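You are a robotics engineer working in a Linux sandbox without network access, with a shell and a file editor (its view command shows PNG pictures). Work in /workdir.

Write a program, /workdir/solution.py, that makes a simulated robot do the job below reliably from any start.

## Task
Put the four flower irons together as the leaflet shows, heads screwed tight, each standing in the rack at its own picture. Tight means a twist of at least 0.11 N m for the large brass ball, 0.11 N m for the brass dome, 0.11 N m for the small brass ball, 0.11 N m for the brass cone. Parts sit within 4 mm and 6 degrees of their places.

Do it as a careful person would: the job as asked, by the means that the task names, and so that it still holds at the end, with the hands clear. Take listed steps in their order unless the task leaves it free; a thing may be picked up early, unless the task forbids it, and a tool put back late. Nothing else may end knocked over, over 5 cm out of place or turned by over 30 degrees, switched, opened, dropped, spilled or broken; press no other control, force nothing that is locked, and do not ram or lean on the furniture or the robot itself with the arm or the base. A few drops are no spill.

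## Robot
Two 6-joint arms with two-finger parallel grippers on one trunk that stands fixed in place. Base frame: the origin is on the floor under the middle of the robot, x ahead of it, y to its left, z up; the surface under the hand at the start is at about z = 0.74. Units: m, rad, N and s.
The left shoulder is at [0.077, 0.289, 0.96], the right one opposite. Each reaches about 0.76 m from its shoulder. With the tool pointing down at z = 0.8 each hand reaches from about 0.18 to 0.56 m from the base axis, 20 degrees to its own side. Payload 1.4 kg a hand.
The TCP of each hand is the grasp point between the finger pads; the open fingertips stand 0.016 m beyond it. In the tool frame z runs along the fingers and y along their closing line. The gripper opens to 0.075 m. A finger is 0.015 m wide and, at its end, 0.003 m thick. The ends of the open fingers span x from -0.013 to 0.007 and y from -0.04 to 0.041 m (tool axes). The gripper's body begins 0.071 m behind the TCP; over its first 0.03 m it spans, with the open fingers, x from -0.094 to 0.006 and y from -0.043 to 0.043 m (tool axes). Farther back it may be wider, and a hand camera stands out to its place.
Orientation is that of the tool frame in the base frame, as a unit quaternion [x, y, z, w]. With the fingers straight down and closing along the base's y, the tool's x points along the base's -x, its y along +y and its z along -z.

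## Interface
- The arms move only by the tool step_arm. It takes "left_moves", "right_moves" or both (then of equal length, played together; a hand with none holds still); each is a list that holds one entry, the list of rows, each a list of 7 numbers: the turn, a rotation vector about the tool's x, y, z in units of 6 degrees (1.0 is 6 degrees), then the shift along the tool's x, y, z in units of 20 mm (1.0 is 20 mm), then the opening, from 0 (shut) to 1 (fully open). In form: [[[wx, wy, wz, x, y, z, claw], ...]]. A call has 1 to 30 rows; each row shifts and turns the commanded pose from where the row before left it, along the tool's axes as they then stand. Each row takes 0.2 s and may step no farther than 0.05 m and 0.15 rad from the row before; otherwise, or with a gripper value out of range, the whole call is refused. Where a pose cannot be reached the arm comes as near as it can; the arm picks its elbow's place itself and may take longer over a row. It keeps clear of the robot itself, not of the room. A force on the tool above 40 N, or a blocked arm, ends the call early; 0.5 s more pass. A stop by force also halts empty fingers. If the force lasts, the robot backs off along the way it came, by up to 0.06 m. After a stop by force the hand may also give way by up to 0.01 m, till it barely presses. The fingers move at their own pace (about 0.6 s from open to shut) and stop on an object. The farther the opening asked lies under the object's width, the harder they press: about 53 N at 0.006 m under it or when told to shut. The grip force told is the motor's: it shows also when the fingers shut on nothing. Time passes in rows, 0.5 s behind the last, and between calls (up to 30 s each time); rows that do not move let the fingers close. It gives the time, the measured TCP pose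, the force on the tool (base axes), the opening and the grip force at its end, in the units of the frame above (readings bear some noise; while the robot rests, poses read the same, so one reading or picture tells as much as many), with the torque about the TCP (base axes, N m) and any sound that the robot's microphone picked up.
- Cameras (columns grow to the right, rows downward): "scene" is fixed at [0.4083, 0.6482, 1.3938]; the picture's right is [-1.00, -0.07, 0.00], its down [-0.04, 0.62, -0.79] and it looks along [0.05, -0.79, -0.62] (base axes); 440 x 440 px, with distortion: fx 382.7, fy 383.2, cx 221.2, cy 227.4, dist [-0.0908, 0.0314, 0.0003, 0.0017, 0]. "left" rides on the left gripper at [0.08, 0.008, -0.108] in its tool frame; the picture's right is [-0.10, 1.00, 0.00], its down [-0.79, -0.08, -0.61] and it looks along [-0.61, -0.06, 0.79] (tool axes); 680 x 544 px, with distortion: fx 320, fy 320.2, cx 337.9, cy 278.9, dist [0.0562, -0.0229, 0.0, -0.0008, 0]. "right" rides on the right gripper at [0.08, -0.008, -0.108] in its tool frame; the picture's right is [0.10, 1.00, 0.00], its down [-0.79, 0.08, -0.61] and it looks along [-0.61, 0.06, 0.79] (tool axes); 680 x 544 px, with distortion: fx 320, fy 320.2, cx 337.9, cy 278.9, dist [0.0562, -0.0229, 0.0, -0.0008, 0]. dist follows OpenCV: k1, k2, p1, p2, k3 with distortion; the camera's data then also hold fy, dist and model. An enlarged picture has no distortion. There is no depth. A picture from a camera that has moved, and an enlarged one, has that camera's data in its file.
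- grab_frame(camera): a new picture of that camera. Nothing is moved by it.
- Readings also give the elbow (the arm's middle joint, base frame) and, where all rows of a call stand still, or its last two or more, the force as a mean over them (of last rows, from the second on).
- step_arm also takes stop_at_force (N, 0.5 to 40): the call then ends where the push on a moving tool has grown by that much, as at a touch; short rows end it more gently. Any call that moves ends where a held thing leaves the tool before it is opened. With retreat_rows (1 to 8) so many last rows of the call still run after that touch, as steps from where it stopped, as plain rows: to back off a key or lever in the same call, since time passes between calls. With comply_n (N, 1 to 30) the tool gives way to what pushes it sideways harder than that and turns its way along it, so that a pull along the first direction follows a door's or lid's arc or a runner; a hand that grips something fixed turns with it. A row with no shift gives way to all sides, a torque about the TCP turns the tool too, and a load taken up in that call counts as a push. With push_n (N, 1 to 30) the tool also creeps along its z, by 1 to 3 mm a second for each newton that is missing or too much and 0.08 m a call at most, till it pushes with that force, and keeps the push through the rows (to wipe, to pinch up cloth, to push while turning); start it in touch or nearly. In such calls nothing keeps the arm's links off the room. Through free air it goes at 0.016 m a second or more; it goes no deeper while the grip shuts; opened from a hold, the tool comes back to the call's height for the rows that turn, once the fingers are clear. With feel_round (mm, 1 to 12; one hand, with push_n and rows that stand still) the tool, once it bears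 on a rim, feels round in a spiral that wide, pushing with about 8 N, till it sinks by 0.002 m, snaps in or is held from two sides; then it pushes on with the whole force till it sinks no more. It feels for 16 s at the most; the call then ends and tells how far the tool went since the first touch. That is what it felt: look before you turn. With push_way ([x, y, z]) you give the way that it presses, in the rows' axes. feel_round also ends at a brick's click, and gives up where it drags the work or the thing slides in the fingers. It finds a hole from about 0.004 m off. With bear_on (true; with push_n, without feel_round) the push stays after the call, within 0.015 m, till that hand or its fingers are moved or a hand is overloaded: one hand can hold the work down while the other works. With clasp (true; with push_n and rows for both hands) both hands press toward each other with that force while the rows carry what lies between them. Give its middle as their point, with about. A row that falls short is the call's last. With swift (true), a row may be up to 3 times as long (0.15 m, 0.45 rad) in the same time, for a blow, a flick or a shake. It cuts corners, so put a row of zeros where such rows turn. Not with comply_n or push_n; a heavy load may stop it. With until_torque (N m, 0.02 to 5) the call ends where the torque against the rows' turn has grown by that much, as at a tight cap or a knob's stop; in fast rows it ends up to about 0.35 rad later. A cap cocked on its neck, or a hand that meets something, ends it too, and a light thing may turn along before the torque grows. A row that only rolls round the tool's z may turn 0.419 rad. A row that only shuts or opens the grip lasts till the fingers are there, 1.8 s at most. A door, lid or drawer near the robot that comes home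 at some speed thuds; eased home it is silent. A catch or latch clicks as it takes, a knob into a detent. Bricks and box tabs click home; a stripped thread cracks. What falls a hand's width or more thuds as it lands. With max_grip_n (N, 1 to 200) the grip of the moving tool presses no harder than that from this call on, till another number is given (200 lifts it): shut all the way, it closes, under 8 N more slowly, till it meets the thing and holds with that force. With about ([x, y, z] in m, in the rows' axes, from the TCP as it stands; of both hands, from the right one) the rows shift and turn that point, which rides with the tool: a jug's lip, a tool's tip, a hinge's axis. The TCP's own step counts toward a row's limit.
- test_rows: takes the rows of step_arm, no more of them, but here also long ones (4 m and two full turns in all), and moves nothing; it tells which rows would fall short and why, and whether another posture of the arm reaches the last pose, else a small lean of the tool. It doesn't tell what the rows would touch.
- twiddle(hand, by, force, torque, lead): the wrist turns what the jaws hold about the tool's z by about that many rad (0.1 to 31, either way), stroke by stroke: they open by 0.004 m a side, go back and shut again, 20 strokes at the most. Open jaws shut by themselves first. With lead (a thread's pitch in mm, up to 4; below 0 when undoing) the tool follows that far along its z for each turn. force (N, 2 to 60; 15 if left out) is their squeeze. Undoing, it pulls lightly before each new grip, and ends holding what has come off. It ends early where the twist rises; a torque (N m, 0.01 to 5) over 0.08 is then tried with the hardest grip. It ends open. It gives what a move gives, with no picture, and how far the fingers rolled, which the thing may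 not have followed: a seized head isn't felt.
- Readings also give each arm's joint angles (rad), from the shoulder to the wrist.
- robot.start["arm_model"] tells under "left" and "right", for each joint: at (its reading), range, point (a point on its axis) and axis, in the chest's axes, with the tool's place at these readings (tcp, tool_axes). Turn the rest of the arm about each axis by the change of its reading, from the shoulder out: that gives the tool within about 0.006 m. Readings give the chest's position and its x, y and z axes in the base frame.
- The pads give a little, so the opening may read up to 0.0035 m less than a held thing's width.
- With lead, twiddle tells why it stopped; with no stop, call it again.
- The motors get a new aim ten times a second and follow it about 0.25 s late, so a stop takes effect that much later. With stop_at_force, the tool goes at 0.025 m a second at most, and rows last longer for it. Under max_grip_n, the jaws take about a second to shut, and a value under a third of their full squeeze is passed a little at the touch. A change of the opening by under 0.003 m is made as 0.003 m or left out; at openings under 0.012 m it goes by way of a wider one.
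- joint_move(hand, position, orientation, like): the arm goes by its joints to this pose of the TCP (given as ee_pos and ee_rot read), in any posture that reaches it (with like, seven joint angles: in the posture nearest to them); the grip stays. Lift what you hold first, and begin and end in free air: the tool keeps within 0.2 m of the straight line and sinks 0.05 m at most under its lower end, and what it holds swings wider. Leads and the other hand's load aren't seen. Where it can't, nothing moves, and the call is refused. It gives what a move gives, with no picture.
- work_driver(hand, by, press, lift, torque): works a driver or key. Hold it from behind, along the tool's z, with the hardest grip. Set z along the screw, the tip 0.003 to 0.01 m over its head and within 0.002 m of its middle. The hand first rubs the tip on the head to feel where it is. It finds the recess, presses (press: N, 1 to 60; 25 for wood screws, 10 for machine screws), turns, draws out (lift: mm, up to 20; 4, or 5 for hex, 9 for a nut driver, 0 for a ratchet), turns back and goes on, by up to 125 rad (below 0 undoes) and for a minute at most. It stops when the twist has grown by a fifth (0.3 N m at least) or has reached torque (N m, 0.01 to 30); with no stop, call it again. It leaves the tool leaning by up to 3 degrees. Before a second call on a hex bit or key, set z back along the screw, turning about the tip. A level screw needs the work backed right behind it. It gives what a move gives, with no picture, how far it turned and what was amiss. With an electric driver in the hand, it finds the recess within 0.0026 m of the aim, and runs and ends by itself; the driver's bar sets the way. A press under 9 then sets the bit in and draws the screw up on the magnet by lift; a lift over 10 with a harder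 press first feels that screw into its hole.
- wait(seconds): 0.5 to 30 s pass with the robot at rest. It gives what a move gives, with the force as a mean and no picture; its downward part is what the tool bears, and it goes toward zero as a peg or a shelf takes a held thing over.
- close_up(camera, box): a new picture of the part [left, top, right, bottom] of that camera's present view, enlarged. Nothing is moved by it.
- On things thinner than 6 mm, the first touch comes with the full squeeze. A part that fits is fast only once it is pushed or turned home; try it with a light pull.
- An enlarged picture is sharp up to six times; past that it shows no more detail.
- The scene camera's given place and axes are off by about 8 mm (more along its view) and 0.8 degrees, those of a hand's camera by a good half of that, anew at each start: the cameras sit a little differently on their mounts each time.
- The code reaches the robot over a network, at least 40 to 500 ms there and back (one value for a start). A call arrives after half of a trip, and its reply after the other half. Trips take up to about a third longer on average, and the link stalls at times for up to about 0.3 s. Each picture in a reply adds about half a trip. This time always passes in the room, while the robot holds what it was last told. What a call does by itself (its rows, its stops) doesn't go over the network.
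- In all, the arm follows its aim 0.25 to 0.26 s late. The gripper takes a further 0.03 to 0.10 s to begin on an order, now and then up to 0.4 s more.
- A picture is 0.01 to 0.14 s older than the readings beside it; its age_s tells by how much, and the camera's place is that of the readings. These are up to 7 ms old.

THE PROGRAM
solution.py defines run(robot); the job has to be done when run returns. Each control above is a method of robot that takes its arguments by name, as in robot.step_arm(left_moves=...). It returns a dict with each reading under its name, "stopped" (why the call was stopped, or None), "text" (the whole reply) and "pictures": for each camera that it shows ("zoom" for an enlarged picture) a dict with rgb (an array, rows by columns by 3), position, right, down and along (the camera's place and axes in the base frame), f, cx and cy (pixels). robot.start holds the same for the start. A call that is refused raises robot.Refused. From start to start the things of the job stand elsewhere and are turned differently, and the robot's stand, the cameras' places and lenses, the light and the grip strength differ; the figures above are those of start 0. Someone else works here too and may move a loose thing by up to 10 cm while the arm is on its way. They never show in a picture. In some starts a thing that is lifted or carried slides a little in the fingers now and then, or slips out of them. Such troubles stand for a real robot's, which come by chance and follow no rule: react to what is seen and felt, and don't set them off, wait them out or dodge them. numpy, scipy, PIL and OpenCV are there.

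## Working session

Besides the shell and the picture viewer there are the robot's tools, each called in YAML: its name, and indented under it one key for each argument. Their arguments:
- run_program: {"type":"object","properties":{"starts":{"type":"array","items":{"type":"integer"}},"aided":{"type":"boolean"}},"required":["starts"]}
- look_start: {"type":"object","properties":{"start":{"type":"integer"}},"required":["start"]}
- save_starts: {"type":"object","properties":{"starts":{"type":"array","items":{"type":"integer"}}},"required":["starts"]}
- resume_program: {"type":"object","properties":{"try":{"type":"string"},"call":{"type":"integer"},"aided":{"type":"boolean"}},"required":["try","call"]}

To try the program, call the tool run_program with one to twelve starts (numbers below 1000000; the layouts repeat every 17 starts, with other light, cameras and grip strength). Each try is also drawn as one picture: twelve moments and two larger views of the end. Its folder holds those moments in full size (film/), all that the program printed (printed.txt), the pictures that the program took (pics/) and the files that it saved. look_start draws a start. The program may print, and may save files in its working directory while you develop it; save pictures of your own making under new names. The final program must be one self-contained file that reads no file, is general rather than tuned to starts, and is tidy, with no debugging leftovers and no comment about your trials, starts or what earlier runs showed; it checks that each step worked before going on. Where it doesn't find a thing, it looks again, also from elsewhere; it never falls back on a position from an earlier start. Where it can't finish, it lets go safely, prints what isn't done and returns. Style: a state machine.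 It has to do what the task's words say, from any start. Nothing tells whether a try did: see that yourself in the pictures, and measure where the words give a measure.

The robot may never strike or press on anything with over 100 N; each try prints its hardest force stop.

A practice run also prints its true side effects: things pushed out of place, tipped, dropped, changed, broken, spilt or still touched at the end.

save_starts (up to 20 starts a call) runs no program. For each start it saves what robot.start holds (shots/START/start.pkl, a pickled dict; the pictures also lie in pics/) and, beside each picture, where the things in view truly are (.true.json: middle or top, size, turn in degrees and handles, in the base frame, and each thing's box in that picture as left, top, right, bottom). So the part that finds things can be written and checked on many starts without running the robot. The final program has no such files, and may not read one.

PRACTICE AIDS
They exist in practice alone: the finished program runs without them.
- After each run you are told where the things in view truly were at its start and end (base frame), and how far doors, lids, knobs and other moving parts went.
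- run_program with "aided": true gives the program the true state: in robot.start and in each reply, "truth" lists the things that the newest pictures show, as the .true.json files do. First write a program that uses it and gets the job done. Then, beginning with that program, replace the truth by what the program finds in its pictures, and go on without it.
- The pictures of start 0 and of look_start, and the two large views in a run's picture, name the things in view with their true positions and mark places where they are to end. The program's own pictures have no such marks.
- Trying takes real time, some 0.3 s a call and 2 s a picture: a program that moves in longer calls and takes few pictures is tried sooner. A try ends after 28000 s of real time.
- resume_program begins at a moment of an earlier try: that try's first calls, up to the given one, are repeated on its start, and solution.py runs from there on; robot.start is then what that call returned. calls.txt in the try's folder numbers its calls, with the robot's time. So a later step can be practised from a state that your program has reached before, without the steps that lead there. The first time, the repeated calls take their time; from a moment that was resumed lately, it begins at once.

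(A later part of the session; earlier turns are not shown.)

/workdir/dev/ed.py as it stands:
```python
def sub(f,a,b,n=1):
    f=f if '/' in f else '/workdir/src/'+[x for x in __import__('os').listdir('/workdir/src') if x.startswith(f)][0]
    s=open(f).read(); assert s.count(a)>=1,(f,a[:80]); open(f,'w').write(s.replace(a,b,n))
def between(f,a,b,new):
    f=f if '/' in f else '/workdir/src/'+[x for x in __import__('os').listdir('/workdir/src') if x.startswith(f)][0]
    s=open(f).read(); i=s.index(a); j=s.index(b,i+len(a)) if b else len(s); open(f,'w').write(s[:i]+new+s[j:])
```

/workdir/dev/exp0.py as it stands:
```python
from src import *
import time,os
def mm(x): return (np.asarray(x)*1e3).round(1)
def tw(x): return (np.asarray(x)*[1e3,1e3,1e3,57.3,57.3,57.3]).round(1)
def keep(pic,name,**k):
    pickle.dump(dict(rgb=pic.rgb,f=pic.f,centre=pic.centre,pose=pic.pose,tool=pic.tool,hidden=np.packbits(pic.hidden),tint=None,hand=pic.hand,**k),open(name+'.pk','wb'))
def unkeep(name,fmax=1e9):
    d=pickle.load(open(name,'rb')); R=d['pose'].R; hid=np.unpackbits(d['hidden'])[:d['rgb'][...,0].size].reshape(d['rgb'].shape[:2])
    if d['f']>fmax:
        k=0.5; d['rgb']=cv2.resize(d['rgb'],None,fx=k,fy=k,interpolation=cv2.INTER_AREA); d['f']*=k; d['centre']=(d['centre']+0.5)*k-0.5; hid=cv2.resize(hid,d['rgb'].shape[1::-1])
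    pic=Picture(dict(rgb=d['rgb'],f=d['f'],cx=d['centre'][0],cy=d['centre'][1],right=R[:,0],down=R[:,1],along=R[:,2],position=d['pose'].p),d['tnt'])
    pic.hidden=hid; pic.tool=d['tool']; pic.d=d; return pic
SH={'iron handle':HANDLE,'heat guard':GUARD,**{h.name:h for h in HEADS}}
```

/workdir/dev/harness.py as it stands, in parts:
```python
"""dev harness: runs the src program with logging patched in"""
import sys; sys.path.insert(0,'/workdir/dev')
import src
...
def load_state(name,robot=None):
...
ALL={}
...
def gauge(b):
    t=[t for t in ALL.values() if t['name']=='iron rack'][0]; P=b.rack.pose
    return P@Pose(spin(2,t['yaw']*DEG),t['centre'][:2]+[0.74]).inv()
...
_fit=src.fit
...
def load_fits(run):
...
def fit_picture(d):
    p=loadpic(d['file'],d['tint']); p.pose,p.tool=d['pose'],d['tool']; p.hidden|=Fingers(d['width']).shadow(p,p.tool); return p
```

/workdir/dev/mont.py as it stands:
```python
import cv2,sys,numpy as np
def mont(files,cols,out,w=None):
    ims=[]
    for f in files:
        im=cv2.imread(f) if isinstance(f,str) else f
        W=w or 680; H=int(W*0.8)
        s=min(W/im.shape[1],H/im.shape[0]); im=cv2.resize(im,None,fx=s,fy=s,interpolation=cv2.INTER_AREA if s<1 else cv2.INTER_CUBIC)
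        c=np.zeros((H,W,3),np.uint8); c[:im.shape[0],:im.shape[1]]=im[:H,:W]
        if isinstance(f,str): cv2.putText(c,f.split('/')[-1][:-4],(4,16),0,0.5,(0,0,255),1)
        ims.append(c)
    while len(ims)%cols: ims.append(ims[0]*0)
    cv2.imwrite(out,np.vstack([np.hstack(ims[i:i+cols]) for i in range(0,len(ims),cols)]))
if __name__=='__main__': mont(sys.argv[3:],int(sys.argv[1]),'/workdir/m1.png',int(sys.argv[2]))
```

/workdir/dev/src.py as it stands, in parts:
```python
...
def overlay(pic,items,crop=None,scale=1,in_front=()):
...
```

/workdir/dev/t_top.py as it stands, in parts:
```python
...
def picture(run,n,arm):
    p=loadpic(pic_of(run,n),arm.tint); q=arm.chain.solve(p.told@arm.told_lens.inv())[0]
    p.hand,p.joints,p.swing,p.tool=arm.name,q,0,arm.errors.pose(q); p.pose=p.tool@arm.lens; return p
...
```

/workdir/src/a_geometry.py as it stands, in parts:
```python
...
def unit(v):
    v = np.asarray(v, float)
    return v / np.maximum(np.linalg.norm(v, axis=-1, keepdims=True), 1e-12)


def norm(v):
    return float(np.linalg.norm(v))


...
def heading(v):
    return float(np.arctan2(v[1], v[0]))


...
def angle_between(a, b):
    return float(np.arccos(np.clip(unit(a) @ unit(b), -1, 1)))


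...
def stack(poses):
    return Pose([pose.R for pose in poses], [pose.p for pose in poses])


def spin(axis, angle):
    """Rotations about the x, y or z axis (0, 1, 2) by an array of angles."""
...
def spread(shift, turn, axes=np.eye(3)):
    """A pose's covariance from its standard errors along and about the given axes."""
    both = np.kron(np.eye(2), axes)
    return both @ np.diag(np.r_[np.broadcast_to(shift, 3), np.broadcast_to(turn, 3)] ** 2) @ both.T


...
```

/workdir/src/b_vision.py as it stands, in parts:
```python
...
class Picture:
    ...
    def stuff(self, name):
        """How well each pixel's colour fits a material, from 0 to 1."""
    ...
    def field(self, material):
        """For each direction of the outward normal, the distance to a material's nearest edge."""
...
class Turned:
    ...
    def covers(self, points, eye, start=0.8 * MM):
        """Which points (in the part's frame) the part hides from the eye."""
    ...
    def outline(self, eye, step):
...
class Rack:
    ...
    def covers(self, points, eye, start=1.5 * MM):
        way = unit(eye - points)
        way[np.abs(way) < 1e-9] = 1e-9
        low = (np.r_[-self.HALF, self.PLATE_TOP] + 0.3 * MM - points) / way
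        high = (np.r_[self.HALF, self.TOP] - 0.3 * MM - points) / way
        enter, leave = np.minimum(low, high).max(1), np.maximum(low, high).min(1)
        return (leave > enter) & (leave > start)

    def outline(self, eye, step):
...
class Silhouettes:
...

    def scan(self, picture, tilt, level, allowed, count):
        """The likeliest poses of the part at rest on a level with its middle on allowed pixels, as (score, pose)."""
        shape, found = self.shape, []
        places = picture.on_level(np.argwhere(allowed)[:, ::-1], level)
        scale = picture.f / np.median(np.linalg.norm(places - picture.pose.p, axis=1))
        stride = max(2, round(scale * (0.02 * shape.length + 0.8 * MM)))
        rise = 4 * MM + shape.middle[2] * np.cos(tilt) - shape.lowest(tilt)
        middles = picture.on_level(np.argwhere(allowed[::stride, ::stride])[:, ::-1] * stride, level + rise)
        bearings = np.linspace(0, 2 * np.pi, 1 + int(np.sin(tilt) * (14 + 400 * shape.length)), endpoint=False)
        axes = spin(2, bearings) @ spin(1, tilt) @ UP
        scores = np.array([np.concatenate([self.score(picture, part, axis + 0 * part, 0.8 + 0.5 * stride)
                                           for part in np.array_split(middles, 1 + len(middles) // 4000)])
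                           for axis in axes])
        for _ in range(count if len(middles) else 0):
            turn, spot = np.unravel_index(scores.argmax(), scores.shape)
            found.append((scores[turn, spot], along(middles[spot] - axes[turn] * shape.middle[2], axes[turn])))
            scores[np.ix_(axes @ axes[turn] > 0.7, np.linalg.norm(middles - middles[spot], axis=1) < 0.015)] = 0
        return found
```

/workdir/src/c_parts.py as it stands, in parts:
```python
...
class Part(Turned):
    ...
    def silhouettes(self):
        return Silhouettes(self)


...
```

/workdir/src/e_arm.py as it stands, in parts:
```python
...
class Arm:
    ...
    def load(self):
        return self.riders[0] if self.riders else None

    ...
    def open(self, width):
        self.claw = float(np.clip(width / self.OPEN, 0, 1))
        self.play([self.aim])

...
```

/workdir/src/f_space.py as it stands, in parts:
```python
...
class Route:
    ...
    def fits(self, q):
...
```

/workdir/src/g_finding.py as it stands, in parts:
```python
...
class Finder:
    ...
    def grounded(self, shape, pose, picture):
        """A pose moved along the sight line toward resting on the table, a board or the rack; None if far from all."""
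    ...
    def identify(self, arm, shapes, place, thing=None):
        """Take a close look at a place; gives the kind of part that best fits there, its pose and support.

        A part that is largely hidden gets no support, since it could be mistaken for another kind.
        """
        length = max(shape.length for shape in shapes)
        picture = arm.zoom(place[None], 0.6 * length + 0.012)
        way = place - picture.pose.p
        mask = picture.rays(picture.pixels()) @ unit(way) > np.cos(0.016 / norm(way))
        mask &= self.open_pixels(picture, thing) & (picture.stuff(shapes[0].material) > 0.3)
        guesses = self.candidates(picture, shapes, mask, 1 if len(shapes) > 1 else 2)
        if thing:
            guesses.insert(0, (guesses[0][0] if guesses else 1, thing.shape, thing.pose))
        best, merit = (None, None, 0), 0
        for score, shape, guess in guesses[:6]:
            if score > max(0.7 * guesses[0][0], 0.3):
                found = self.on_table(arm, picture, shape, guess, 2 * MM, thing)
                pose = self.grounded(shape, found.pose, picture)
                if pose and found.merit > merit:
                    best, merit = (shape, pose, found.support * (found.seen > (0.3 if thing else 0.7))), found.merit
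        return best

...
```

View /workdir/m1.png

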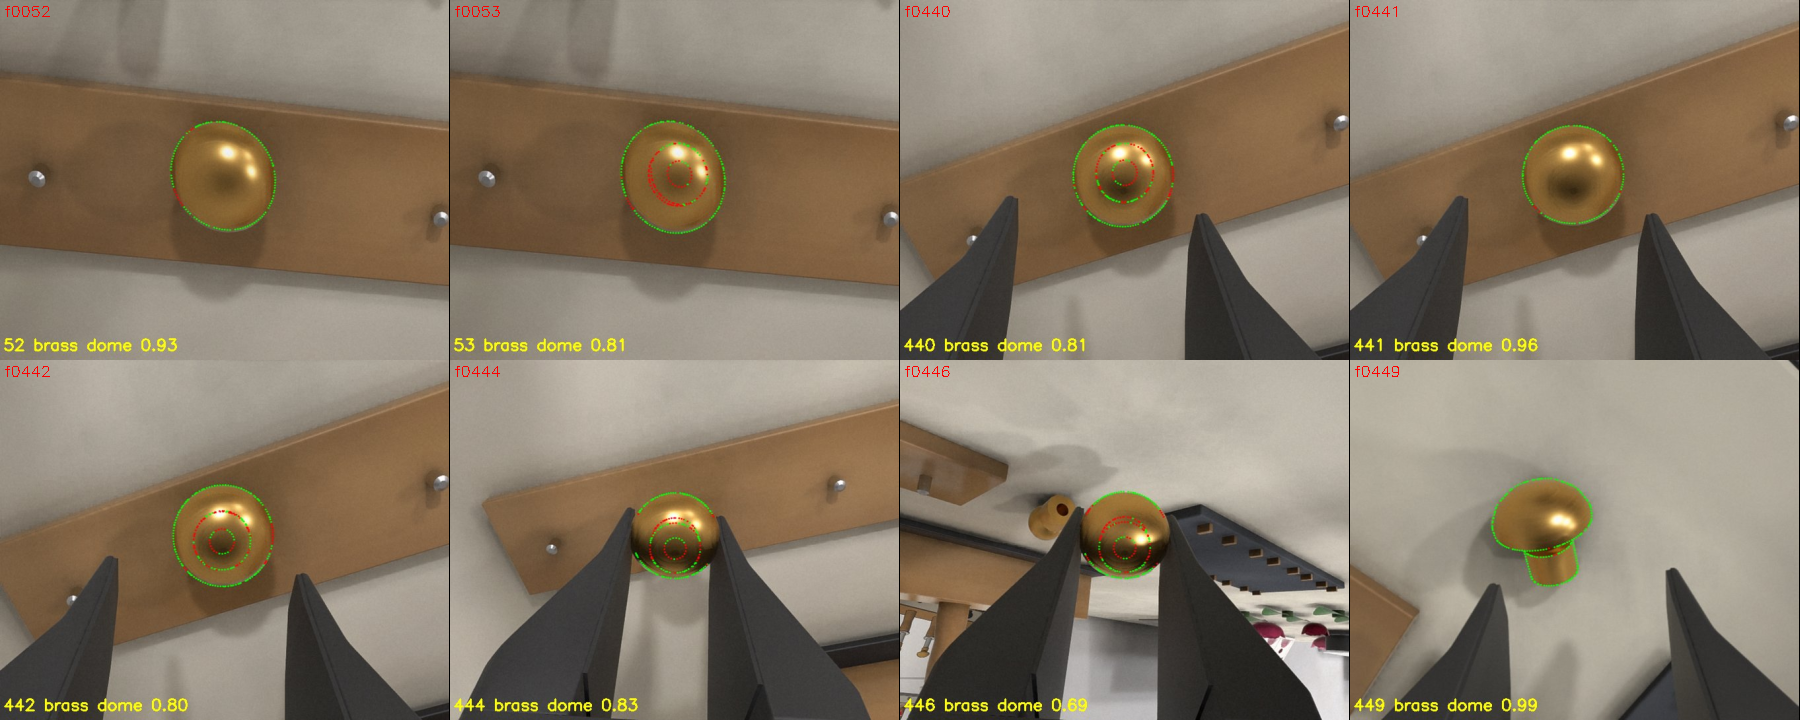

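```bash
cd /workdir && sed -n '/^class Sight/,/^class Silhouettes/p' src/b*.py; ls dev/*.py | tr '\n' ' '
```

```text
class Sight:
    """A shape's outline in one picture, and how it moves there when the shape's pose changes."""

    def __init__(self, picture, shape, pose, pivot, in_front, spacing=5):
        eye = picture.pose.p
        step = max(spacing * norm(pose.at(shape.middle) - eye) / picture.f, shape.radius / 60)
        edge = shape.outline(pose.local(eye), step).placed(pose)
        self.whole = max(edge.weight.sum(), 1)
        edge = edge[picture.shows(edge.points)]
        for other, place in in_front:
            for rim in (-1.0 * MM, 1.0 * MM):
                edge = edge[~other.covers(place.local(edge.points + rim * edge.normals), place.local(eye))]
        self.picture, self.edge = picture, edge
        local = picture.pose.local(edge.points)
        self.uv = picture.project(edge.points)
        self.normal = unit((edge.normals @ picture.pose.R)[:, :2])
        lens = np.zeros((len(edge), 2, 3))
        lens[:, 0, 0] = lens[:, 1, 1] = 1
        lens[:, :, 2] = -local[:, :2] / local[:, 2:]
        lens = (lens * picture.f / local[:, 2, None, None]) @ picture.pose.R.T
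        self.flow = np.concatenate([lens, np.cross((edge.points - pivot)[:, None], lens)], 2)
        self.slope = np.einsum("na,nak->nk", self.normal, self.flow)

    def match(self, twists, blur):
        """How well the outline meets the picture's edges after each twist."""
        uv = self.uv + np.einsum("nak,mk->mna", self.flow, twists, optimize=True)
        col, row = np.moveaxis(np.clip(uv + 0.5, 0, self.picture.size - 1).astype(int), -1, 0)
        layer = np.rint(np.arctan2(self.normal[:, 1], self.normal[:, 0]) * BINS / 2 / np.pi).astype(int) % BINS
        worth = np.exp(-0.5 * (np.arange(256) / blur) ** 2)
        total = np.zeros(len(twists))
        for material in set(self.edge.material):
            pick = self.edge.material == material
            gaps = self.picture.field(material)[layer[pick], row[:, pick], col[:, pick]]
            total += worth[gaps] @ self.edge.weight[pick]
        return total

    def offsets(self, reach):
        """How far along its normal each point's edge lies (pixels), and whether one was found."""
        picture, count = self.picture, len(self.uv)
        span = np.arange(-reach - 1.5, reach + 1.6, 0.5)
        line = self.uv[:, None] + span[:, None] * self.normal[:, None]
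        tangent = self.normal[:, None, ::-1] * [1, -1]
        signal = sum(sample(picture.signal, line + k * tangent) for k in (-1.5, 0, 1.5)) / 3
        change = (signal[:, 4:] - signal[:, :-4]) / 2
        strength = np.linalg.norm(change, axis=2)
        left, here, right = strength[:, :-2], strength[:, 1:-1], strength[:, 2:]
        place = span[3:-3] + 0.25 * (left - right) / np.minimum(left - 2 * here + right, -1e-9)
        good = (here >= left) & (here > right) & (here > 0.7 * EDGE)
        good &= self.edge.contrast[:, None] * change[:, 1:-1, 0] >= 0
        for material in set(self.edge.material):
            pick = self.edge.material == material
            good[pick] &= picture.bounds(material, line[pick, 3:-3], self.normal[pick, None])
        merit = good * np.sqrt(here) * np.exp(-0.5 * (span[3:-3] / (0.6 * reach)) ** 2)
        best = merit.argmax(1)
        return np.clip(place[np.arange(count), best], -reach, reach), good.any(1)


class Fit:
    """Where a shape was found, how surely, and how much of its outline bears that out."""

    def __init__(self, pose, information, covariance, support=0.0, seen=0.0, size=0.0):
        self.pose, self.information, self.covariance = pose, information, covariance
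        self.support, self.seen, self.merit = support, seen, size * (support - 0.4)


def search(sights, covariance, tries=1500):
    """The twist, within the given uncertainty, that best lays the outlines on the edges."""
    random = np.random.default_rng(0)
    values, vectors = np.linalg.eigh(covariance)
    root = vectors * np.sqrt(np.maximum(values, 0))
    flow = np.concatenate([sight.flow for sight in sights]) @ root
    gains, modes = np.linalg.eigh(np.einsum("nak,nal->kl", flow, flow) / len(flow))
    root, gains = root @ modes, np.sqrt(np.maximum(gains, 1e-12))
    total = sum(sight.edge.weight.sum() for sight in sights)
    blur = np.clip(gains.max() / 4, 1.5, 8)
    guesses = np.r_[np.zeros((1, 6)), 1.3 * random.normal(size=(tries, 6))]
    while True:
        merit = sum(sight.match(guesses @ root.T, blur) for sight in sights) / total
        merit -= 0.004 * (guesses ** 2).sum(1)
        best = guesses[np.argsort(-merit)[:24]]
        if blur <= 1.0:
            return root @ best[0]
        jitter = np.minimum(0.8 * blur / gains, 0.6) * random.normal(size=(600, 6))
        guesses = np.r_[best, np.tile(best, (25, 1)) + jitter * random.uniform(0.2, 1, (600, 1))]
        blur *= 0.75


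def fit(shape, guess, covariance, pictures, in_front=(), tries=1500):
    """Fit a shape to pictures from a guess (its covariance about the shape's middle), which stays if none fits."""
    centre = Pose(p=shape.middle)
    prior = pose = guess @ centre
    stiffness = np.linalg.inv(covariance + 1e-12 * np.eye(6))

    def look(spacing):
        sights = [Sight(picture, shape, pose @ centre.inv(), pose.p, in_front, spacing) for picture in pictures]
        return [sight for sight in sights if len(sight.edge) >= 8]

    if tries and look(8):
        pose = pose.nudged(search(look(8), covariance, tries))
    result = unseen = Fit(guess, np.zeros((6, 6)), covariance)
    for reach in (6, 5, 4, 3, 3):
        sights = look(4)
        if not sights:
            break
        gap, found = (np.concatenate(part) for part in zip(*(sight.offsets(reach) for sight in sights)))
        slope = np.concatenate([sight.slope for sight in sights])
        weight = np.concatenate([sight.edge.weight for sight in sights])
        twist = np.zeros(6)
        for _ in range(4):
            miss = gap - slope @ twist
            trust = found * weight / (1 + (miss / (0.3 * reach)) ** 2) * min(1, 40 / len(gap))
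            information = (slope.T * trust) @ slope / 0.6 ** 2
            pull = (slope.T * trust) @ gap / 0.6 ** 2 - stiffness @ pose.minus(prior)
            twist = np.linalg.solve(information + stiffness, pull)
        pose = pose.nudged(twist)
        support = weight @ (found & (np.abs(gap - slope @ twist) < 1.5)) / weight.sum()
        result = Fit(pose @ centre.inv(), information, np.linalg.inv(information + stiffness), support,
                     weight.sum() / sum(sight.whole for sight in sights), weight.sum())
    return result if result.support > FAINT else unseen


class Silhouettes:
dev/build.py dev/colours.py dev/drill.py dev/ed.py dev/errfit.py dev/errfit2.py dev/errfit3.py dev/exp.py dev/exp0.py dev/harness.py dev/kin.py dev/last_dev_solution.py dev/lg.py dev/lib.py dev/mont.py dev/ortho.py dev/plot.py dev/pnp0.py dev/reach.py dev/refine.py dev/sfm.py dev/sol_dev.py dev/solution_037.py dev/src.py dev/t_body.py dev/t_cal.py dev/t_cand.py dev/t_dome.py dev/t_fing.py dev/t_fric.py dev/t_fric2.py dev/t_hand.py dev/t_inrack.py dev/t_inrack2.py dev/t_lean.py dev/t_lens.py dev/t_map.py dev/t_miss.py dev/t_plan.py dev/t_probe.py dev/t_prof.py dev/t_prof2.py dev/t_rack.py dev/t_rack2.py dev/t_rackin.py dev/t_reach2.py dev/t_reach3.py dev/t_station.py dev/t_stops.py dev/t_top.py dev/t_why.py 
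```

```bash
cd /workdir && cat > dev/t_merit.py <<'EOF'
from harness import *
from multiprocessing import Pool
def one(run):
    try:
        pk=sorted(glob.glob('/workdir/runs/%s/s*_choose.pkl'%run))[0]
        if int(pk.split('/')[-1][1:5])>260: return []
        ALL.clear(); job,d=load_state(pk); G=gauge(job.bench); F=load_fits(run)
    except Exception as e: return []
    T=[t for t in ALL.values() if SH.get(t['name']) in HEADS]
    groups={}
    for f in F:
        if f['shape'] in HEADS and f['tries']==2500 and f['file'] and f['support']>0.45: groups.setdefault(f['n'],[]).append(f)
    out=[]; fd=job.finder; fd.scattered=False; gone=set()
    for n,g in sorted(groups.items()):
        mid=g[0]['out'].at(g[0]['shape'].middle)
        t=min(T,key=lambda t:norm((G.at(t['centre'])-mid)[:2]))
        if norm((G.at(t['centre'])-mid)[:2])>0.015: continue
        p=fit_picture(g[0]); rows=[]
        for f in g:
            r=src._orig(f['shape'],f['out'],f['cov'],[p],f['front'],0)
            if r.support and fd.grounded(f['shape'],f['out'],p):
                tilt=angle_between(f['out'].axis,UP)/DEG
                rows.append((f['shape'] is SH[t['name']],abs(tilt-t['tilt']),f['support'],r.merit/(r.support-0.4),f['ov'],f['shape'].name,tilt))
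        if rows: out.append((run,n,t['name'],t['tilt'],rows))
    return out
import harness; src._orig=harness._fit
if __name__=='__main__':
    runs=[r.split('/')[-2] for r in sorted(glob.glob('/workdir/runs/0[23]*/fits.pkl'))]
    with Pool(6) as P: R=sum(P.map(one,runs,1),[])
    pickle.dump(R,open('/tmp/merit.pk','wb')); print(len(runs),len(R))
EOF
cd dev && nproc && OMP_NUM_THREADS=1 timeout 560 python3 t_merit.py; python3 - <<'EOF'
import pickle,collections
R=pickle.load(open('/tmp/merit.pk','rb'))
print(collections.Counter((r[2],round(r[3]/5)*5) for r in R))
for s0 in (0.4,0.5,0.6,0.65,0.7,0.75,0.8):
    bad=[]
    for run,n,name,tilt,rows in R:
        b=max(rows,key=lambda r:r[3]*(r[2]-s0))
        if b[2]>0.72 and (not b[0] or b[1]>30): bad.append((run,n,name[-6:],tilt,b[5][-6:],round(b[6]),round(b[2],2),b[4]))
    print(s0,len(bad),bad[:12])
EOF
```

```text
2
26 231
Counter({('large brass ball', 75): 62, ('brass cone', 110): 46, ('brass dome', 0): 38, ('small brass ball', 85): 36, ('brass dome', 160): 27, ('large brass ball', 70): 18, ('brass cone', 90): 2, ('small brass ball', 80): 2})
0.4 5 [('034_start21', 63, 's ball', 73, 's dome', 56, np.float64(0.97), 40), ('034_start21', 64, 's ball', 73, 's dome', 53, np.float64(0.91), 42), ('035_start32', 64, 's dome', 0, 's dome', 155, np.float64(0.81), 53), ('035_start32', 708, 's dome', 0, 's dome', 156, np.float64(0.81), 440), ('039_start55', 51, 's ball', 73, 's dome', 56, np.float64(0.96), 27)]
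0.5 5 [('034_start21', 63, 's ball', 73, 's dome', 56, np.float64(0.97), 40), ('034_start21', 64, 's ball', 73, 's dome', 53, np.float64(0.91), 42), ('035_start32', 64, 's dome', 0, 's dome', 155, np.float64(0.81), 53), ('035_start32', 708, 's dome', 0, 's dome', 156, np.float64(0.81), 440), ('039_start55', 51, 's ball', 73, 's dome', 56, np.float64(0.96), 27)]
0.6 3 [('034_start21', 63, 's ball', 73, 's dome', 56, np.float64(0.97), 40), ('034_start21', 64, 's ball', 73, 's dome', 53, np.float64(0.91), 42), ('039_start55', 51, 's ball', 73, 's dome', 56, np.float64(0.96), 27)]
0.65 3 [('034_start21', 63, 's ball', 73, 's dome', 56, np.float64(0.97), 40), ('034_start21', 64, 's ball', 73, 's dome', 53, np.float64(0.91), 42), ('039_start55', 51, 's ball', 73, 's dome', 56, np.float64(0.96), 27)]
0.7 3 [('034_start21', 63, 's ball', 73, 's dome', 56, np.float64(0.97), 40), ('034_start21', 64, 's ball', 73, 's dome', 53, np.float64(0.91), 42), ('039_start55', 51, 's ball', 73, 's dome', 56, np.float64(0.96), 27)]
0.75 3 [('034_start21', 63, 's ball', 73, 's dome', 56, np.float64(0.97), 40), ('034_start21', 64, 's ball', 73, 's dome', 53, np.float64(0.91), 42), ('039_start55', 51, 's ball', 73, 's dome', 56, np.float64(0.96), 27)]
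0.8 3 [('034_start21', 63, 's ball', 73, 's dome', 56, np.float64(0.97), 40), ('034_start21', 64, 's ball', 73, 's dome', 53, np.float64(0.91), 42), ('039_start55', 51, 's ball', 73, 's dome', 56, np.float64(0.96), 27)]
```

```bash
cd /workdir && python3 - <<'EOF'
import pickle,collections
R=pickle.load(open('/tmp/merit.pk','rb'))
for s0 in (0.6,0.7):
    M=[]
    for run,n,name,tilt,rows in R:
        m=lambda r:r[3]*(r[2]-s0)
        good=[r for r in rows if r[0] and r[1]<=30]; bad=[r for r in rows if r not in good]
        if bad and max(r[2] for r in rows)>0.72:
            b=max(bad,key=m); g=max(good,key=m) if good else None
            M.append((round(m(b)/max(m(g),1e-3),2) if g else 9,run,n,name[-9:],tilt,'good',g and (round(g[2],2),round(g[3])),'bad',b[5][-9:],round(b[6]),round(b[2],2),round(b[3]),b[4]))
    print(s0)
    for x in sorted(M,reverse=True)[:12]: print(*x)
EOF
grep -n "^ *5[0-2] " runs/039_start55/log.txt | cut -c1-120; grep "TROUBLE\|CHECK.*\(dome\|large\)" runs/039_start55/log.txt | cut -c1-150 | head
```

```text
0.6
1.43 034_start21 63 rass ball 73 good (np.float64(0.89), 104) bad rass dome 56 0.97 114 40
1.1 039_start55 51 rass ball 73 good (np.float64(0.96), 104) bad rass dome 56 0.96 113 27
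1.02 034_start21 64 rass ball 73 good (np.float64(0.9), 112) bad rass dome 53 0.91 112 42
0.96 036_start26 48 rass ball 72 good (np.float64(0.99), 70) bad rass dome 7 0.97 70 28
0.93 034_start21 83 rass ball 73 good (np.float64(0.98), 127) bad rass dome 55 0.98 118 56
0.91 035_start32 64 rass dome 0 good (np.float64(0.93), 117) bad rass dome 155 0.81 169 53
0.88 035_start32 708 rass dome 0 good (np.float64(0.96), 122) bad rass dome 48 0.87 142 443
0.8 036_start18 49 rass dome 0 good (np.float64(0.96), 138) bad rass dome 52 0.92 124 24
0.77 039_start56 60 rass dome 0 good (np.float64(0.98), 116) bad rass dome 162 0.81 160 42
0.74 039_start57 72 rass dome 0 good (np.float64(0.96), 112) bad rass dome 54 0.86 112 55
0.7 036_start25 68 rass ball 73 good (np.float64(0.97), 187) bad rass dome 18 0.98 128 58
0.69 036_start25 53 rass ball 73 good (np.float64(0.96), 107) bad rass dome 53 0.97 71 33
0.7
1.6 034_start21 63 rass ball 73 good (np.float64(0.89), 104) bad rass dome 56 0.97 114 40
1.1 039_start55 51 rass ball 73 good (np.float64(0.96), 104) bad rass dome 56 0.96 113 27
1.03 034_start21 64 rass ball 73 good (np.float64(0.9), 112) bad rass dome 53 0.91 112 42
0.94 036_start26 48 rass ball 72 good (np.float64(0.99), 70) bad rass dome 7 0.97 70 28
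0.93 034_start21 83 rass ball 73 good (np.float64(0.98), 127) bad rass dome 55 0.98 118 56
0.77 035_start32 708 rass dome 0 good (np.float64(0.96), 122) bad rass dome 48 0.87 142 443
0.76 036_start18 49 rass dome 0 good (np.float64(0.96), 138) bad rass dome 52 0.92 124 24
0.7 036_start25 68 rass ball 73 good (np.float64(0.97), 187) bad rass dome 18 0.98 128 58
0.7 036_start25 53 rass ball 73 good (np.float64(0.96), 107) bad rass dome 53 0.97 71 33
0.68 035_start32 64 rass dome 0 good (np.float64(0.93), 117) bad rass dome 155 0.81 169 53
0.64 039_start57 72 rass dome 0 good (np.float64(0.96), 112) bad rass dome 54 0.86 112 55
0.63 039_start53 48 rass ball 72 good (np.float64(0.98), 179) bad rass dome 6 0.95 127 25
51:  50   81.0     fit#25 r small brass ball sup 0.99 seen 1.00 [ 0.2  0.9 -0.8  0.2  0.9 -0.8]
52:  51   81.0     fit#26 r large brass ball sup 0.96 seen 1.00 [ 2.9  4.3 -3.3  1.6 -0.7  1.8]
53:  51   81.0     fit#27 r brass dome sup 0.96 seen 1.00 [ -8.8 -13.4  11.1 -10.    6.2   1. ]
54:  52   81.0     fit#28 r brass cone sup 0.90 seen 1.00 [ 0.7  0.2 -0.   1.  -0.8  3.2]
55:  52   81.0     fit#29 r small brass ball sup 0.44 seen 1.00 [-0.8 -0.5  0.6  6.8  4.5  1.9]
 151  234.8 CHECK brass dome mid [507.5 242.8 759.8] tilt 56 head -119 err [ 31.1 348.    5.8] true tilt 161 yaw -41.0
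 229  368.3 TROUBLE drill: dropped [('place', 166), ('mount', 122), ('travel', 250)]
 412  659.9 TROUBLE drill: dropped [('place', 166), ('mount', 122), ('travel', 250)]
 503  798.4 CHECK brass dome mid [507.5 242.8 759.8] tilt 56 head -119 err [ 31.1 348.    5.8] true tilt 161 yaw -41.0
 503  798.4 CHECK large brass ball mid [518.3 242.3 754.9] tilt 73 head 149 err [ 2.7 -2.6  0.9] true tilt 73 yaw -31.0
 506  807.7 TROUBLE no grip brings the guard to its seat [('pick', 134)]
 529  840.8 CHECK brass dome mid [507.5 242.8 759.8] tilt 56 head -119 err [ 31.1 348.    5.8] true tilt 161 yaw -41.0
 529  840.8 CHECK large brass ball mid [518.3 242.3 754.9] tilt 73 head 149 err [ 2.7 -2.6  0.9] true tilt 73 yaw -31.0
 557  901.2 TROUBLE stopped in row 7 (left hand): the held thing left the tool; the commanded pose is now the measured one [('place', 166), ('mount', 
```

```bash
cd /workdir && python3 dev/mont.py 4 450 runs/039_start55/f0026.jpg runs/039_start55/f0027.jpg runs/034_start21/f0039.jpg runs/034_start21/f0040.jpg runs/036_start26/f0027.jpg runs/036_start26/f0028.jpg runs/034_start21/f0055.jpg runs/034_start21/f0056.jpg
```

```text
(no output)
```

View /workdir/m1.png

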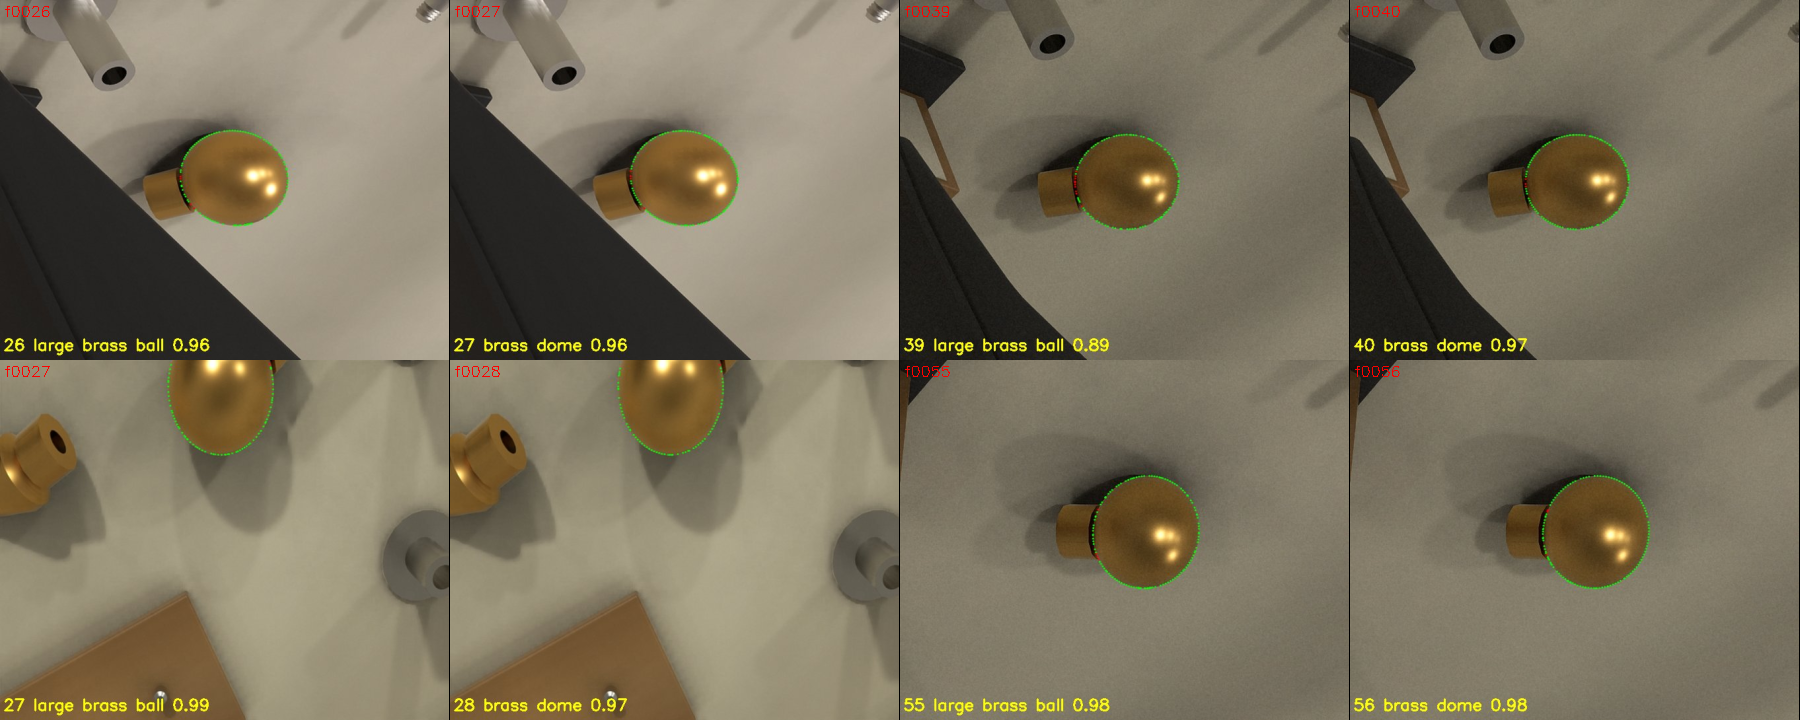

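```bash
cd /workdir && cat > /tmp/e3.py <<'EOF'
import sys; sys.path.insert(0,'/workdir/dev')
from ed import *
between('b','class Silhouettes:','    def scan(','''class Silhouettes:
    """A round part's outlines from all sides, for trying many poses at once."""

    STEP, POINTS, HALO = 6 * DEG, 56, 4 * MM

    def __init__(self, shape):
        self.shape, points, normals, own, clear = shape, [], [], [], []
        for angle in np.arange(0.01, np.pi + self.STEP, self.STEP):
            eye = shape.middle + 0.3 * spin(1, min(angle, np.pi - 0.01)) @ UP
            edge = shape.outline(eye, 1 * MM)
            run = np.cumsum(edge.weight)
            edge = edge[np.searchsorted(run, np.linspace(0, 0.999 * run[-1], self.POINTS))]
            points.append(edge.points - shape.middle)
            normals.append(edge.normals)
            own.append(edge.material == shape.material)
            clear.append(own[-1] & ~shape.covers(edge.points + self.HALO * edge.normals, eye, -1))
        self.points, self.normals = np.float32(points), np.float32(normals)
        self.own, self.clear = np.array(own), np.array(clear)

    def score(self, picture, middles, axes, blur=1.0):
        """With the part's middle and axis placed so: the share of its outline that meets edges, and a forfeit.

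        The forfeit is for brass round the outline: a ball seen from its top fits any ball, but leaves out the neck.
        """

        def pixel(points):
            uv = points[..., :2] / points[..., 2:] * picture.f + picture.centre
            return np.moveaxis(np.clip(uv + 0.5, 0, picture.size - 1).astype(int), -1, 0)[::-1]

        middles, axes = picture.pose.local(middles), axes @ picture.pose.R
        cosine = -(unit(middles) * axes).sum(-1)
        side = np.rint(np.arccos(np.clip(cosine, -1, 1)) / self.STEP).astype(int)
        toward = unit(-unit(middles) - cosine[:, None] * axes + 1e-9)
        frame = np.float32(np.stack([toward, np.cross(axes, toward), axes], 1))
        local, normal = self.points[side] @ frame + np.float32(middles[:, None]), self.normals[side] @ frame
        row, col = pixel(local)
        layer = np.rint(np.arctan2(normal[..., 1], normal[..., 0]) * BINS / 2 / np.pi).astype(int) % BINS
        gaps = np.where(self.own[side], picture.field(self.shape.material)[layer, row, col],
                        picture.field("any")[layer, row, col])
        share = np.exp(-0.5 * (np.arange(256) / blur) ** 2)[gaps].mean(1)
        if self.shape.material != "brass":
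            return share, 0 * share
        brass = picture.stuff("brass")[tuple(pixel(local + self.HALO * normal))] > 0.6
        return share, 2 * (brass & self.clear[side]).mean(1)

''')
sub('b','''        scores = np.array([np.concatenate([self.score(picture, part, axis + 0 * part, 0.8 + 0.5 * stride)
                                           for part in np.array_split(middles, 1 + len(middles) // 4000)])
                           for axis in axes])
''','''        batches = np.array_split(middles, 1 + len(middles) // 4000)
        scores = np.array([np.concatenate([np.subtract(*self.score(picture, batch, axis + 0 * batch, 0.8 + stride / 2))
                                           for batch in batches]) for axis in axes])
''')
sub('b','self.support, self.seen, self.merit = support, seen, size * (support - 0.4)','self.support, self.seen, self.size = support, seen, size')
sub('g','''                if pose and found.merit > merit:
                    best, merit = (shape, pose, found.support * (found.seen > (0.5 if thing else 0.7))), found.merit'''.replace('0.5 if','0.3 if'),
'''                forfeit = shape.silhouettes.score(picture, found.pose.at([shape.middle]), found.pose.axis[None])[1][0]
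                merit = found.size * (found.support - forfeit - 0.6)
                if pose and found.support and merit > most:
                    best, most = (shape, pose, found.support * (found.seen > (0.3 if thing else 0.7))), merit''')
sub('g','best, merit = (None, None, 0), 0','best, most = (None, None, 0), -np.inf')
EOF
cp -r src /tmp/src_before && python3 /tmp/e3.py && grep -n "merit" src/*.py | grep -v "merit\b.*=\|  merit" ; cat > dev/t_ident.py <<'EOF'
from harness import *
import harness, types
from multiprocessing import Pool
def one(run):
    try:
        pk=sorted(glob.glob('/workdir/runs/%s/s*_choose.pkl'%run))[0]
        if int(pk.split('/')[-1][1:5])>260: return []
        ALL.clear(); job,d=load_state(pk); G=gauge(job.bench); F=load_fits(run)
    except Exception as e: return []
    T=[t for t in ALL.values() if SH.get(t['name']) in HEADS]
    groups={}
    for f in F:
        if f['shape'] in HEADS and f['tries']==2500 and f['file'] and f['support']>0.6: groups.setdefault(f['n'],[]).append(f)
    out=[]; fd=job.finder; fd.scattered=False
    for n,g in sorted(groups.items()):
        b=max(g,key=lambda f:f['support']); mid=b['out'].at(b['shape'].middle)
        t=min(T,key=lambda t:norm((G.at(t['centre'])-mid)[:2]))
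        if norm((G.at(t['centre'])-mid)[:2])>0.015: continue
        p=fit_picture(g[0]); rows=[]
        def sight(arm,pic,shape,guess,doubt,thing,tries):
            r=harness._fit(shape,guess,doubt+spread(1.5*MM,0),[pic],b['front'],tries)
            ff=shape.silhouettes.score(pic,r.pose.at([shape.middle]),r.pose.axis[None])[1][0]
            rows.append((shape.name,angle_between(r.pose.axis,UP)/DEG,heading(r.pose.axis)/DEG,r.support,r.size,ff,bool(fd.grounded(shape,r.pose,pic)),r.seen)); return r
        fd.sight=sight; fd.open_pixels=lambda pic,th:pic.hidden==0
        sh,pose,sup=fd.identify(types.SimpleNamespace(zoom=lambda *a:p),HEADS,mid)
        im=overlay(p,[(sh,pose)] if sh else []); cv2.putText(im,'%s %d'%(run,n),(5,530),0,1,(0,255,255),2); cv2.imwrite('/tmp/id/%s_%d.jpg'%(run,n),im)
        out.append((run,n,t['name'],t['tilt'],sh and sh.name,pose and angle_between(pose.axis,UP)/DEG,sup,pose and mm(pose.at(sh.middle)-G.at(t['centre'])),rows))
    return out
if __name__=='__main__':
    os.makedirs('/tmp/id',exist_ok=True)
    runs=[r.split('/')[-2] for r in sorted(glob.glob('/workdir/runs/0[23]*/fits.pkl'))]
    with Pool(2) as P: R=sum(P.map(one,runs,1),[])
    pickle.dump(R,open('/tmp/ident.pk','wb')); print(len(runs),len(R))
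EOF
cat > dev/r_ident.py <<'EOF'
import pickle,numpy as np
R=pickle.load(open('/tmp/ident.pk','rb')); M=[]
for run,n,name,tilt,got,gt,sup,err,rows in R:
    if got!=name or abs(gt-tilt)>20 or sup<0.72 or np.linalg.norm(err[:2])>6: print('ODD',run,n,name[-9:],tilt,'->',got and got[-9:],gt and round(gt),round(sup,2),err)
    rows=sorted([r for r in rows if r[6]],key=lambda r:-r[4]*(r[3]-r[5]-0.6))
    m=lambda r:r[4]*(r[3]-r[5]-0.6)
    if rows:
        other=[r for r in rows[1:] if r[0]!=rows[0][0] or abs(r[1]-rows[0][1])>30]
        if other and m(rows[0])>0: M.append((round(m(other[0])/m(rows[0]),2),run,n,name[-9:],tilt,*[(r[0][-9:],round(r[1]),round(float(r[3]),2),round(r[4]),round(float(r[5]),2)) for r in (rows[0],other[0])]))
for x in sorted(M,reverse=True)[:10]: print(*x)
print('forfeit of winners',np.percentile([max([r for r in x[8] if r[6]] or [(0,)*7],key=lambda r:r[4]*(r[3]-r[5]-0.6))[5] for x in R],[50,90,95,99,100]))
EOF
cd dev && time OMP_NUM_THREADS=1 timeout 570 python3 t_ident.py && python3 r_ident.py
```

```text
src/b_vision.py:419:        best = merit.argmax(1)
src/b_vision.py:445:        best = guesses[np.argsort(-merit)[:24]]
src/f_space.py:265:        order, space = np.argsort(-merit)[:400], Space(self, arm)
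src/g_finding.py:260:                if pose and found.support and merit > most:
src/g_finding.py:261:                    best, most = (shape, pose, found.support * (found.seen > (0.3 if thing else 0.7))), merit
src/h_planning.py:93:            place = table.cells[np.unravel_index(merit.argmax(), merit.shape)]
26 228
ODD 033_start23 492 rass ball 73 -> rass dome 57 1.0 [-7.2 -1.3  2.1]
ODD 034_start21 349 rass ball 73 -> rass dome 59 1.0 [-4.5  2.8  1.9]
ODD 035_start18 371 rass ball 73 -> rass dome 68 0.99 [-4.3 -5.9  1.3]
ODD 035_start18 377 rass ball 73 -> rass dome 69 0.99 [-2.3 -7.5  1.7]
ODD 035_start18 399 rass ball 73 -> rass dome 68 0.99 [-4.3 -5.8  1.5]
ODD 035_start18 402 rass ball 73 -> rass dome 61 0.98 [-3.7 -6.8  1.2]
ODD 035_start18 408 rass ball 73 -> rass dome 75 0.99 [-2.9 -4.8  1.3]
ODD 035_start18 428 rass ball 73 -> rass dome 67 1.0 [ -8.9 -13.7   5.4]
ODD 035_start18 434 rass ball 73 -> rass dome 66 1.0 [-4.3 -6.6  1.5]
ODD 035_start18 456 rass ball 73 -> rass dome 122 0.84 [ -6.4 -11.9   4.7]
ODD 035_start18 462 rass ball 73 -> rass dome 67 1.0 [-4.4 -5.9  1.4]
ODD 035_start18 482 rass ball 73 -> rass dome 120 0.87 [ -6.3 -11.8   4.9]
ODD 035_start18 488 rass ball 73 -> rass dome 68 1.0 [-2.1 -7.5  1.5]
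ODD 035_start32 54 rass dome 0 -> rass dome 1 0.0 [ 2.7  0.9 -0. ]
ODD 036_start18 368 rass ball 73 -> rass dome 67 0.98 [-5.1 -6.1  1.5]
ODD 036_start23 360 rass ball 73 -> rass dome 71 1.0 [-6.1 -1.6  0.9]
ODD 036_start26 48 rass ball 72 -> None None 0 None
ODD 036_start26 49 rass dome 0 -> rass dome 0 0.0 [-1.2 -1.  -0. ]
ODD 036_start31 49 rass ball 73 -> rass ball 74 0.0 [-1.2 -1.5  0.9]
ODD 039_start52 53 rass ball 73 -> rass ball 73 0.0 [ 0.6 -3.5  1.3]
ODD 039_start52 447 rass ball 73 -> rass dome 73 1.0 [-2.8 -6.4  1. ]
ODD 039_start53 573 rass ball 72 -> rass ball 72 0.0 [-0.9  1.1 -0.5]
ODD 039_start53 597 rass cone 110 -> rass cone 111 0.94 [-6.4 -1.5  1.5]
ODD 039_start54 63 rass ball 72 -> rass ball 73 0.0 [-0.5  1.2  1.1]
ODD 039_start54 64 rass ball 72 -> rass ball 73 0.0 [-0.5  1.1  1. ]
1.0 035_start18 456 rass ball 73 ('rass dome', 122, 0.84, 202, 0.0) ('rass dome', 74, 0.99, 125, 0.0)
0.99 035_start23 339 rass ball 73 ('rass ball', 75, 1.0, 132, 0.0) ('rass dome', 58, 1.0, 131, 0.0)
0.99 033_start23 492 rass ball 73 ('rass dome', 57, 1.0, 129, 0.0) ('rass ball', 72, 1.0, 128, 0.0)
0.98 034_start23 346 rass ball 73 ('rass ball', 74, 1.0, 130, 0.0) ('rass dome', 57, 1.0, 127, 0.0)
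0.97 035_start32 64 rass dome 0 ('rass dome', 1, 0.91, 117, 0.0) ('rass dome', 155, 0.81, 173, 0.0)
0.96 035_start18 408 rass ball 73 ('rass dome', 75, 0.99, 126, 0.0) ('rass dome', 120, 0.84, 200, 0.0)
0.95 036_start18 368 rass ball 73 ('rass dome', 67, 0.98, 133, 0.0) ('rass dome', 120, 0.84, 203, 0.0)
0.93 035_start18 482 rass ball 73 ('rass dome', 120, 0.87, 205, 0.0) ('rass dome', 61, 1.0, 128, 0.0)
0.92 035_start18 371 rass ball 73 ('rass dome', 68, 0.99, 136, 0.0) ('rass dome', 120, 0.84, 203, 0.0)
0.91 039_start52 447 rass ball 73 ('rass dome', 73, 1.0, 132, 0.0) ('rass dome', 111, 0.82, 222, 0.0)
forfeit of winners [0.         0.         0.03571429 0.28571429 0.35714286]
real	1m21.563s
user	2m38.942s
sys	0m1.209s
```

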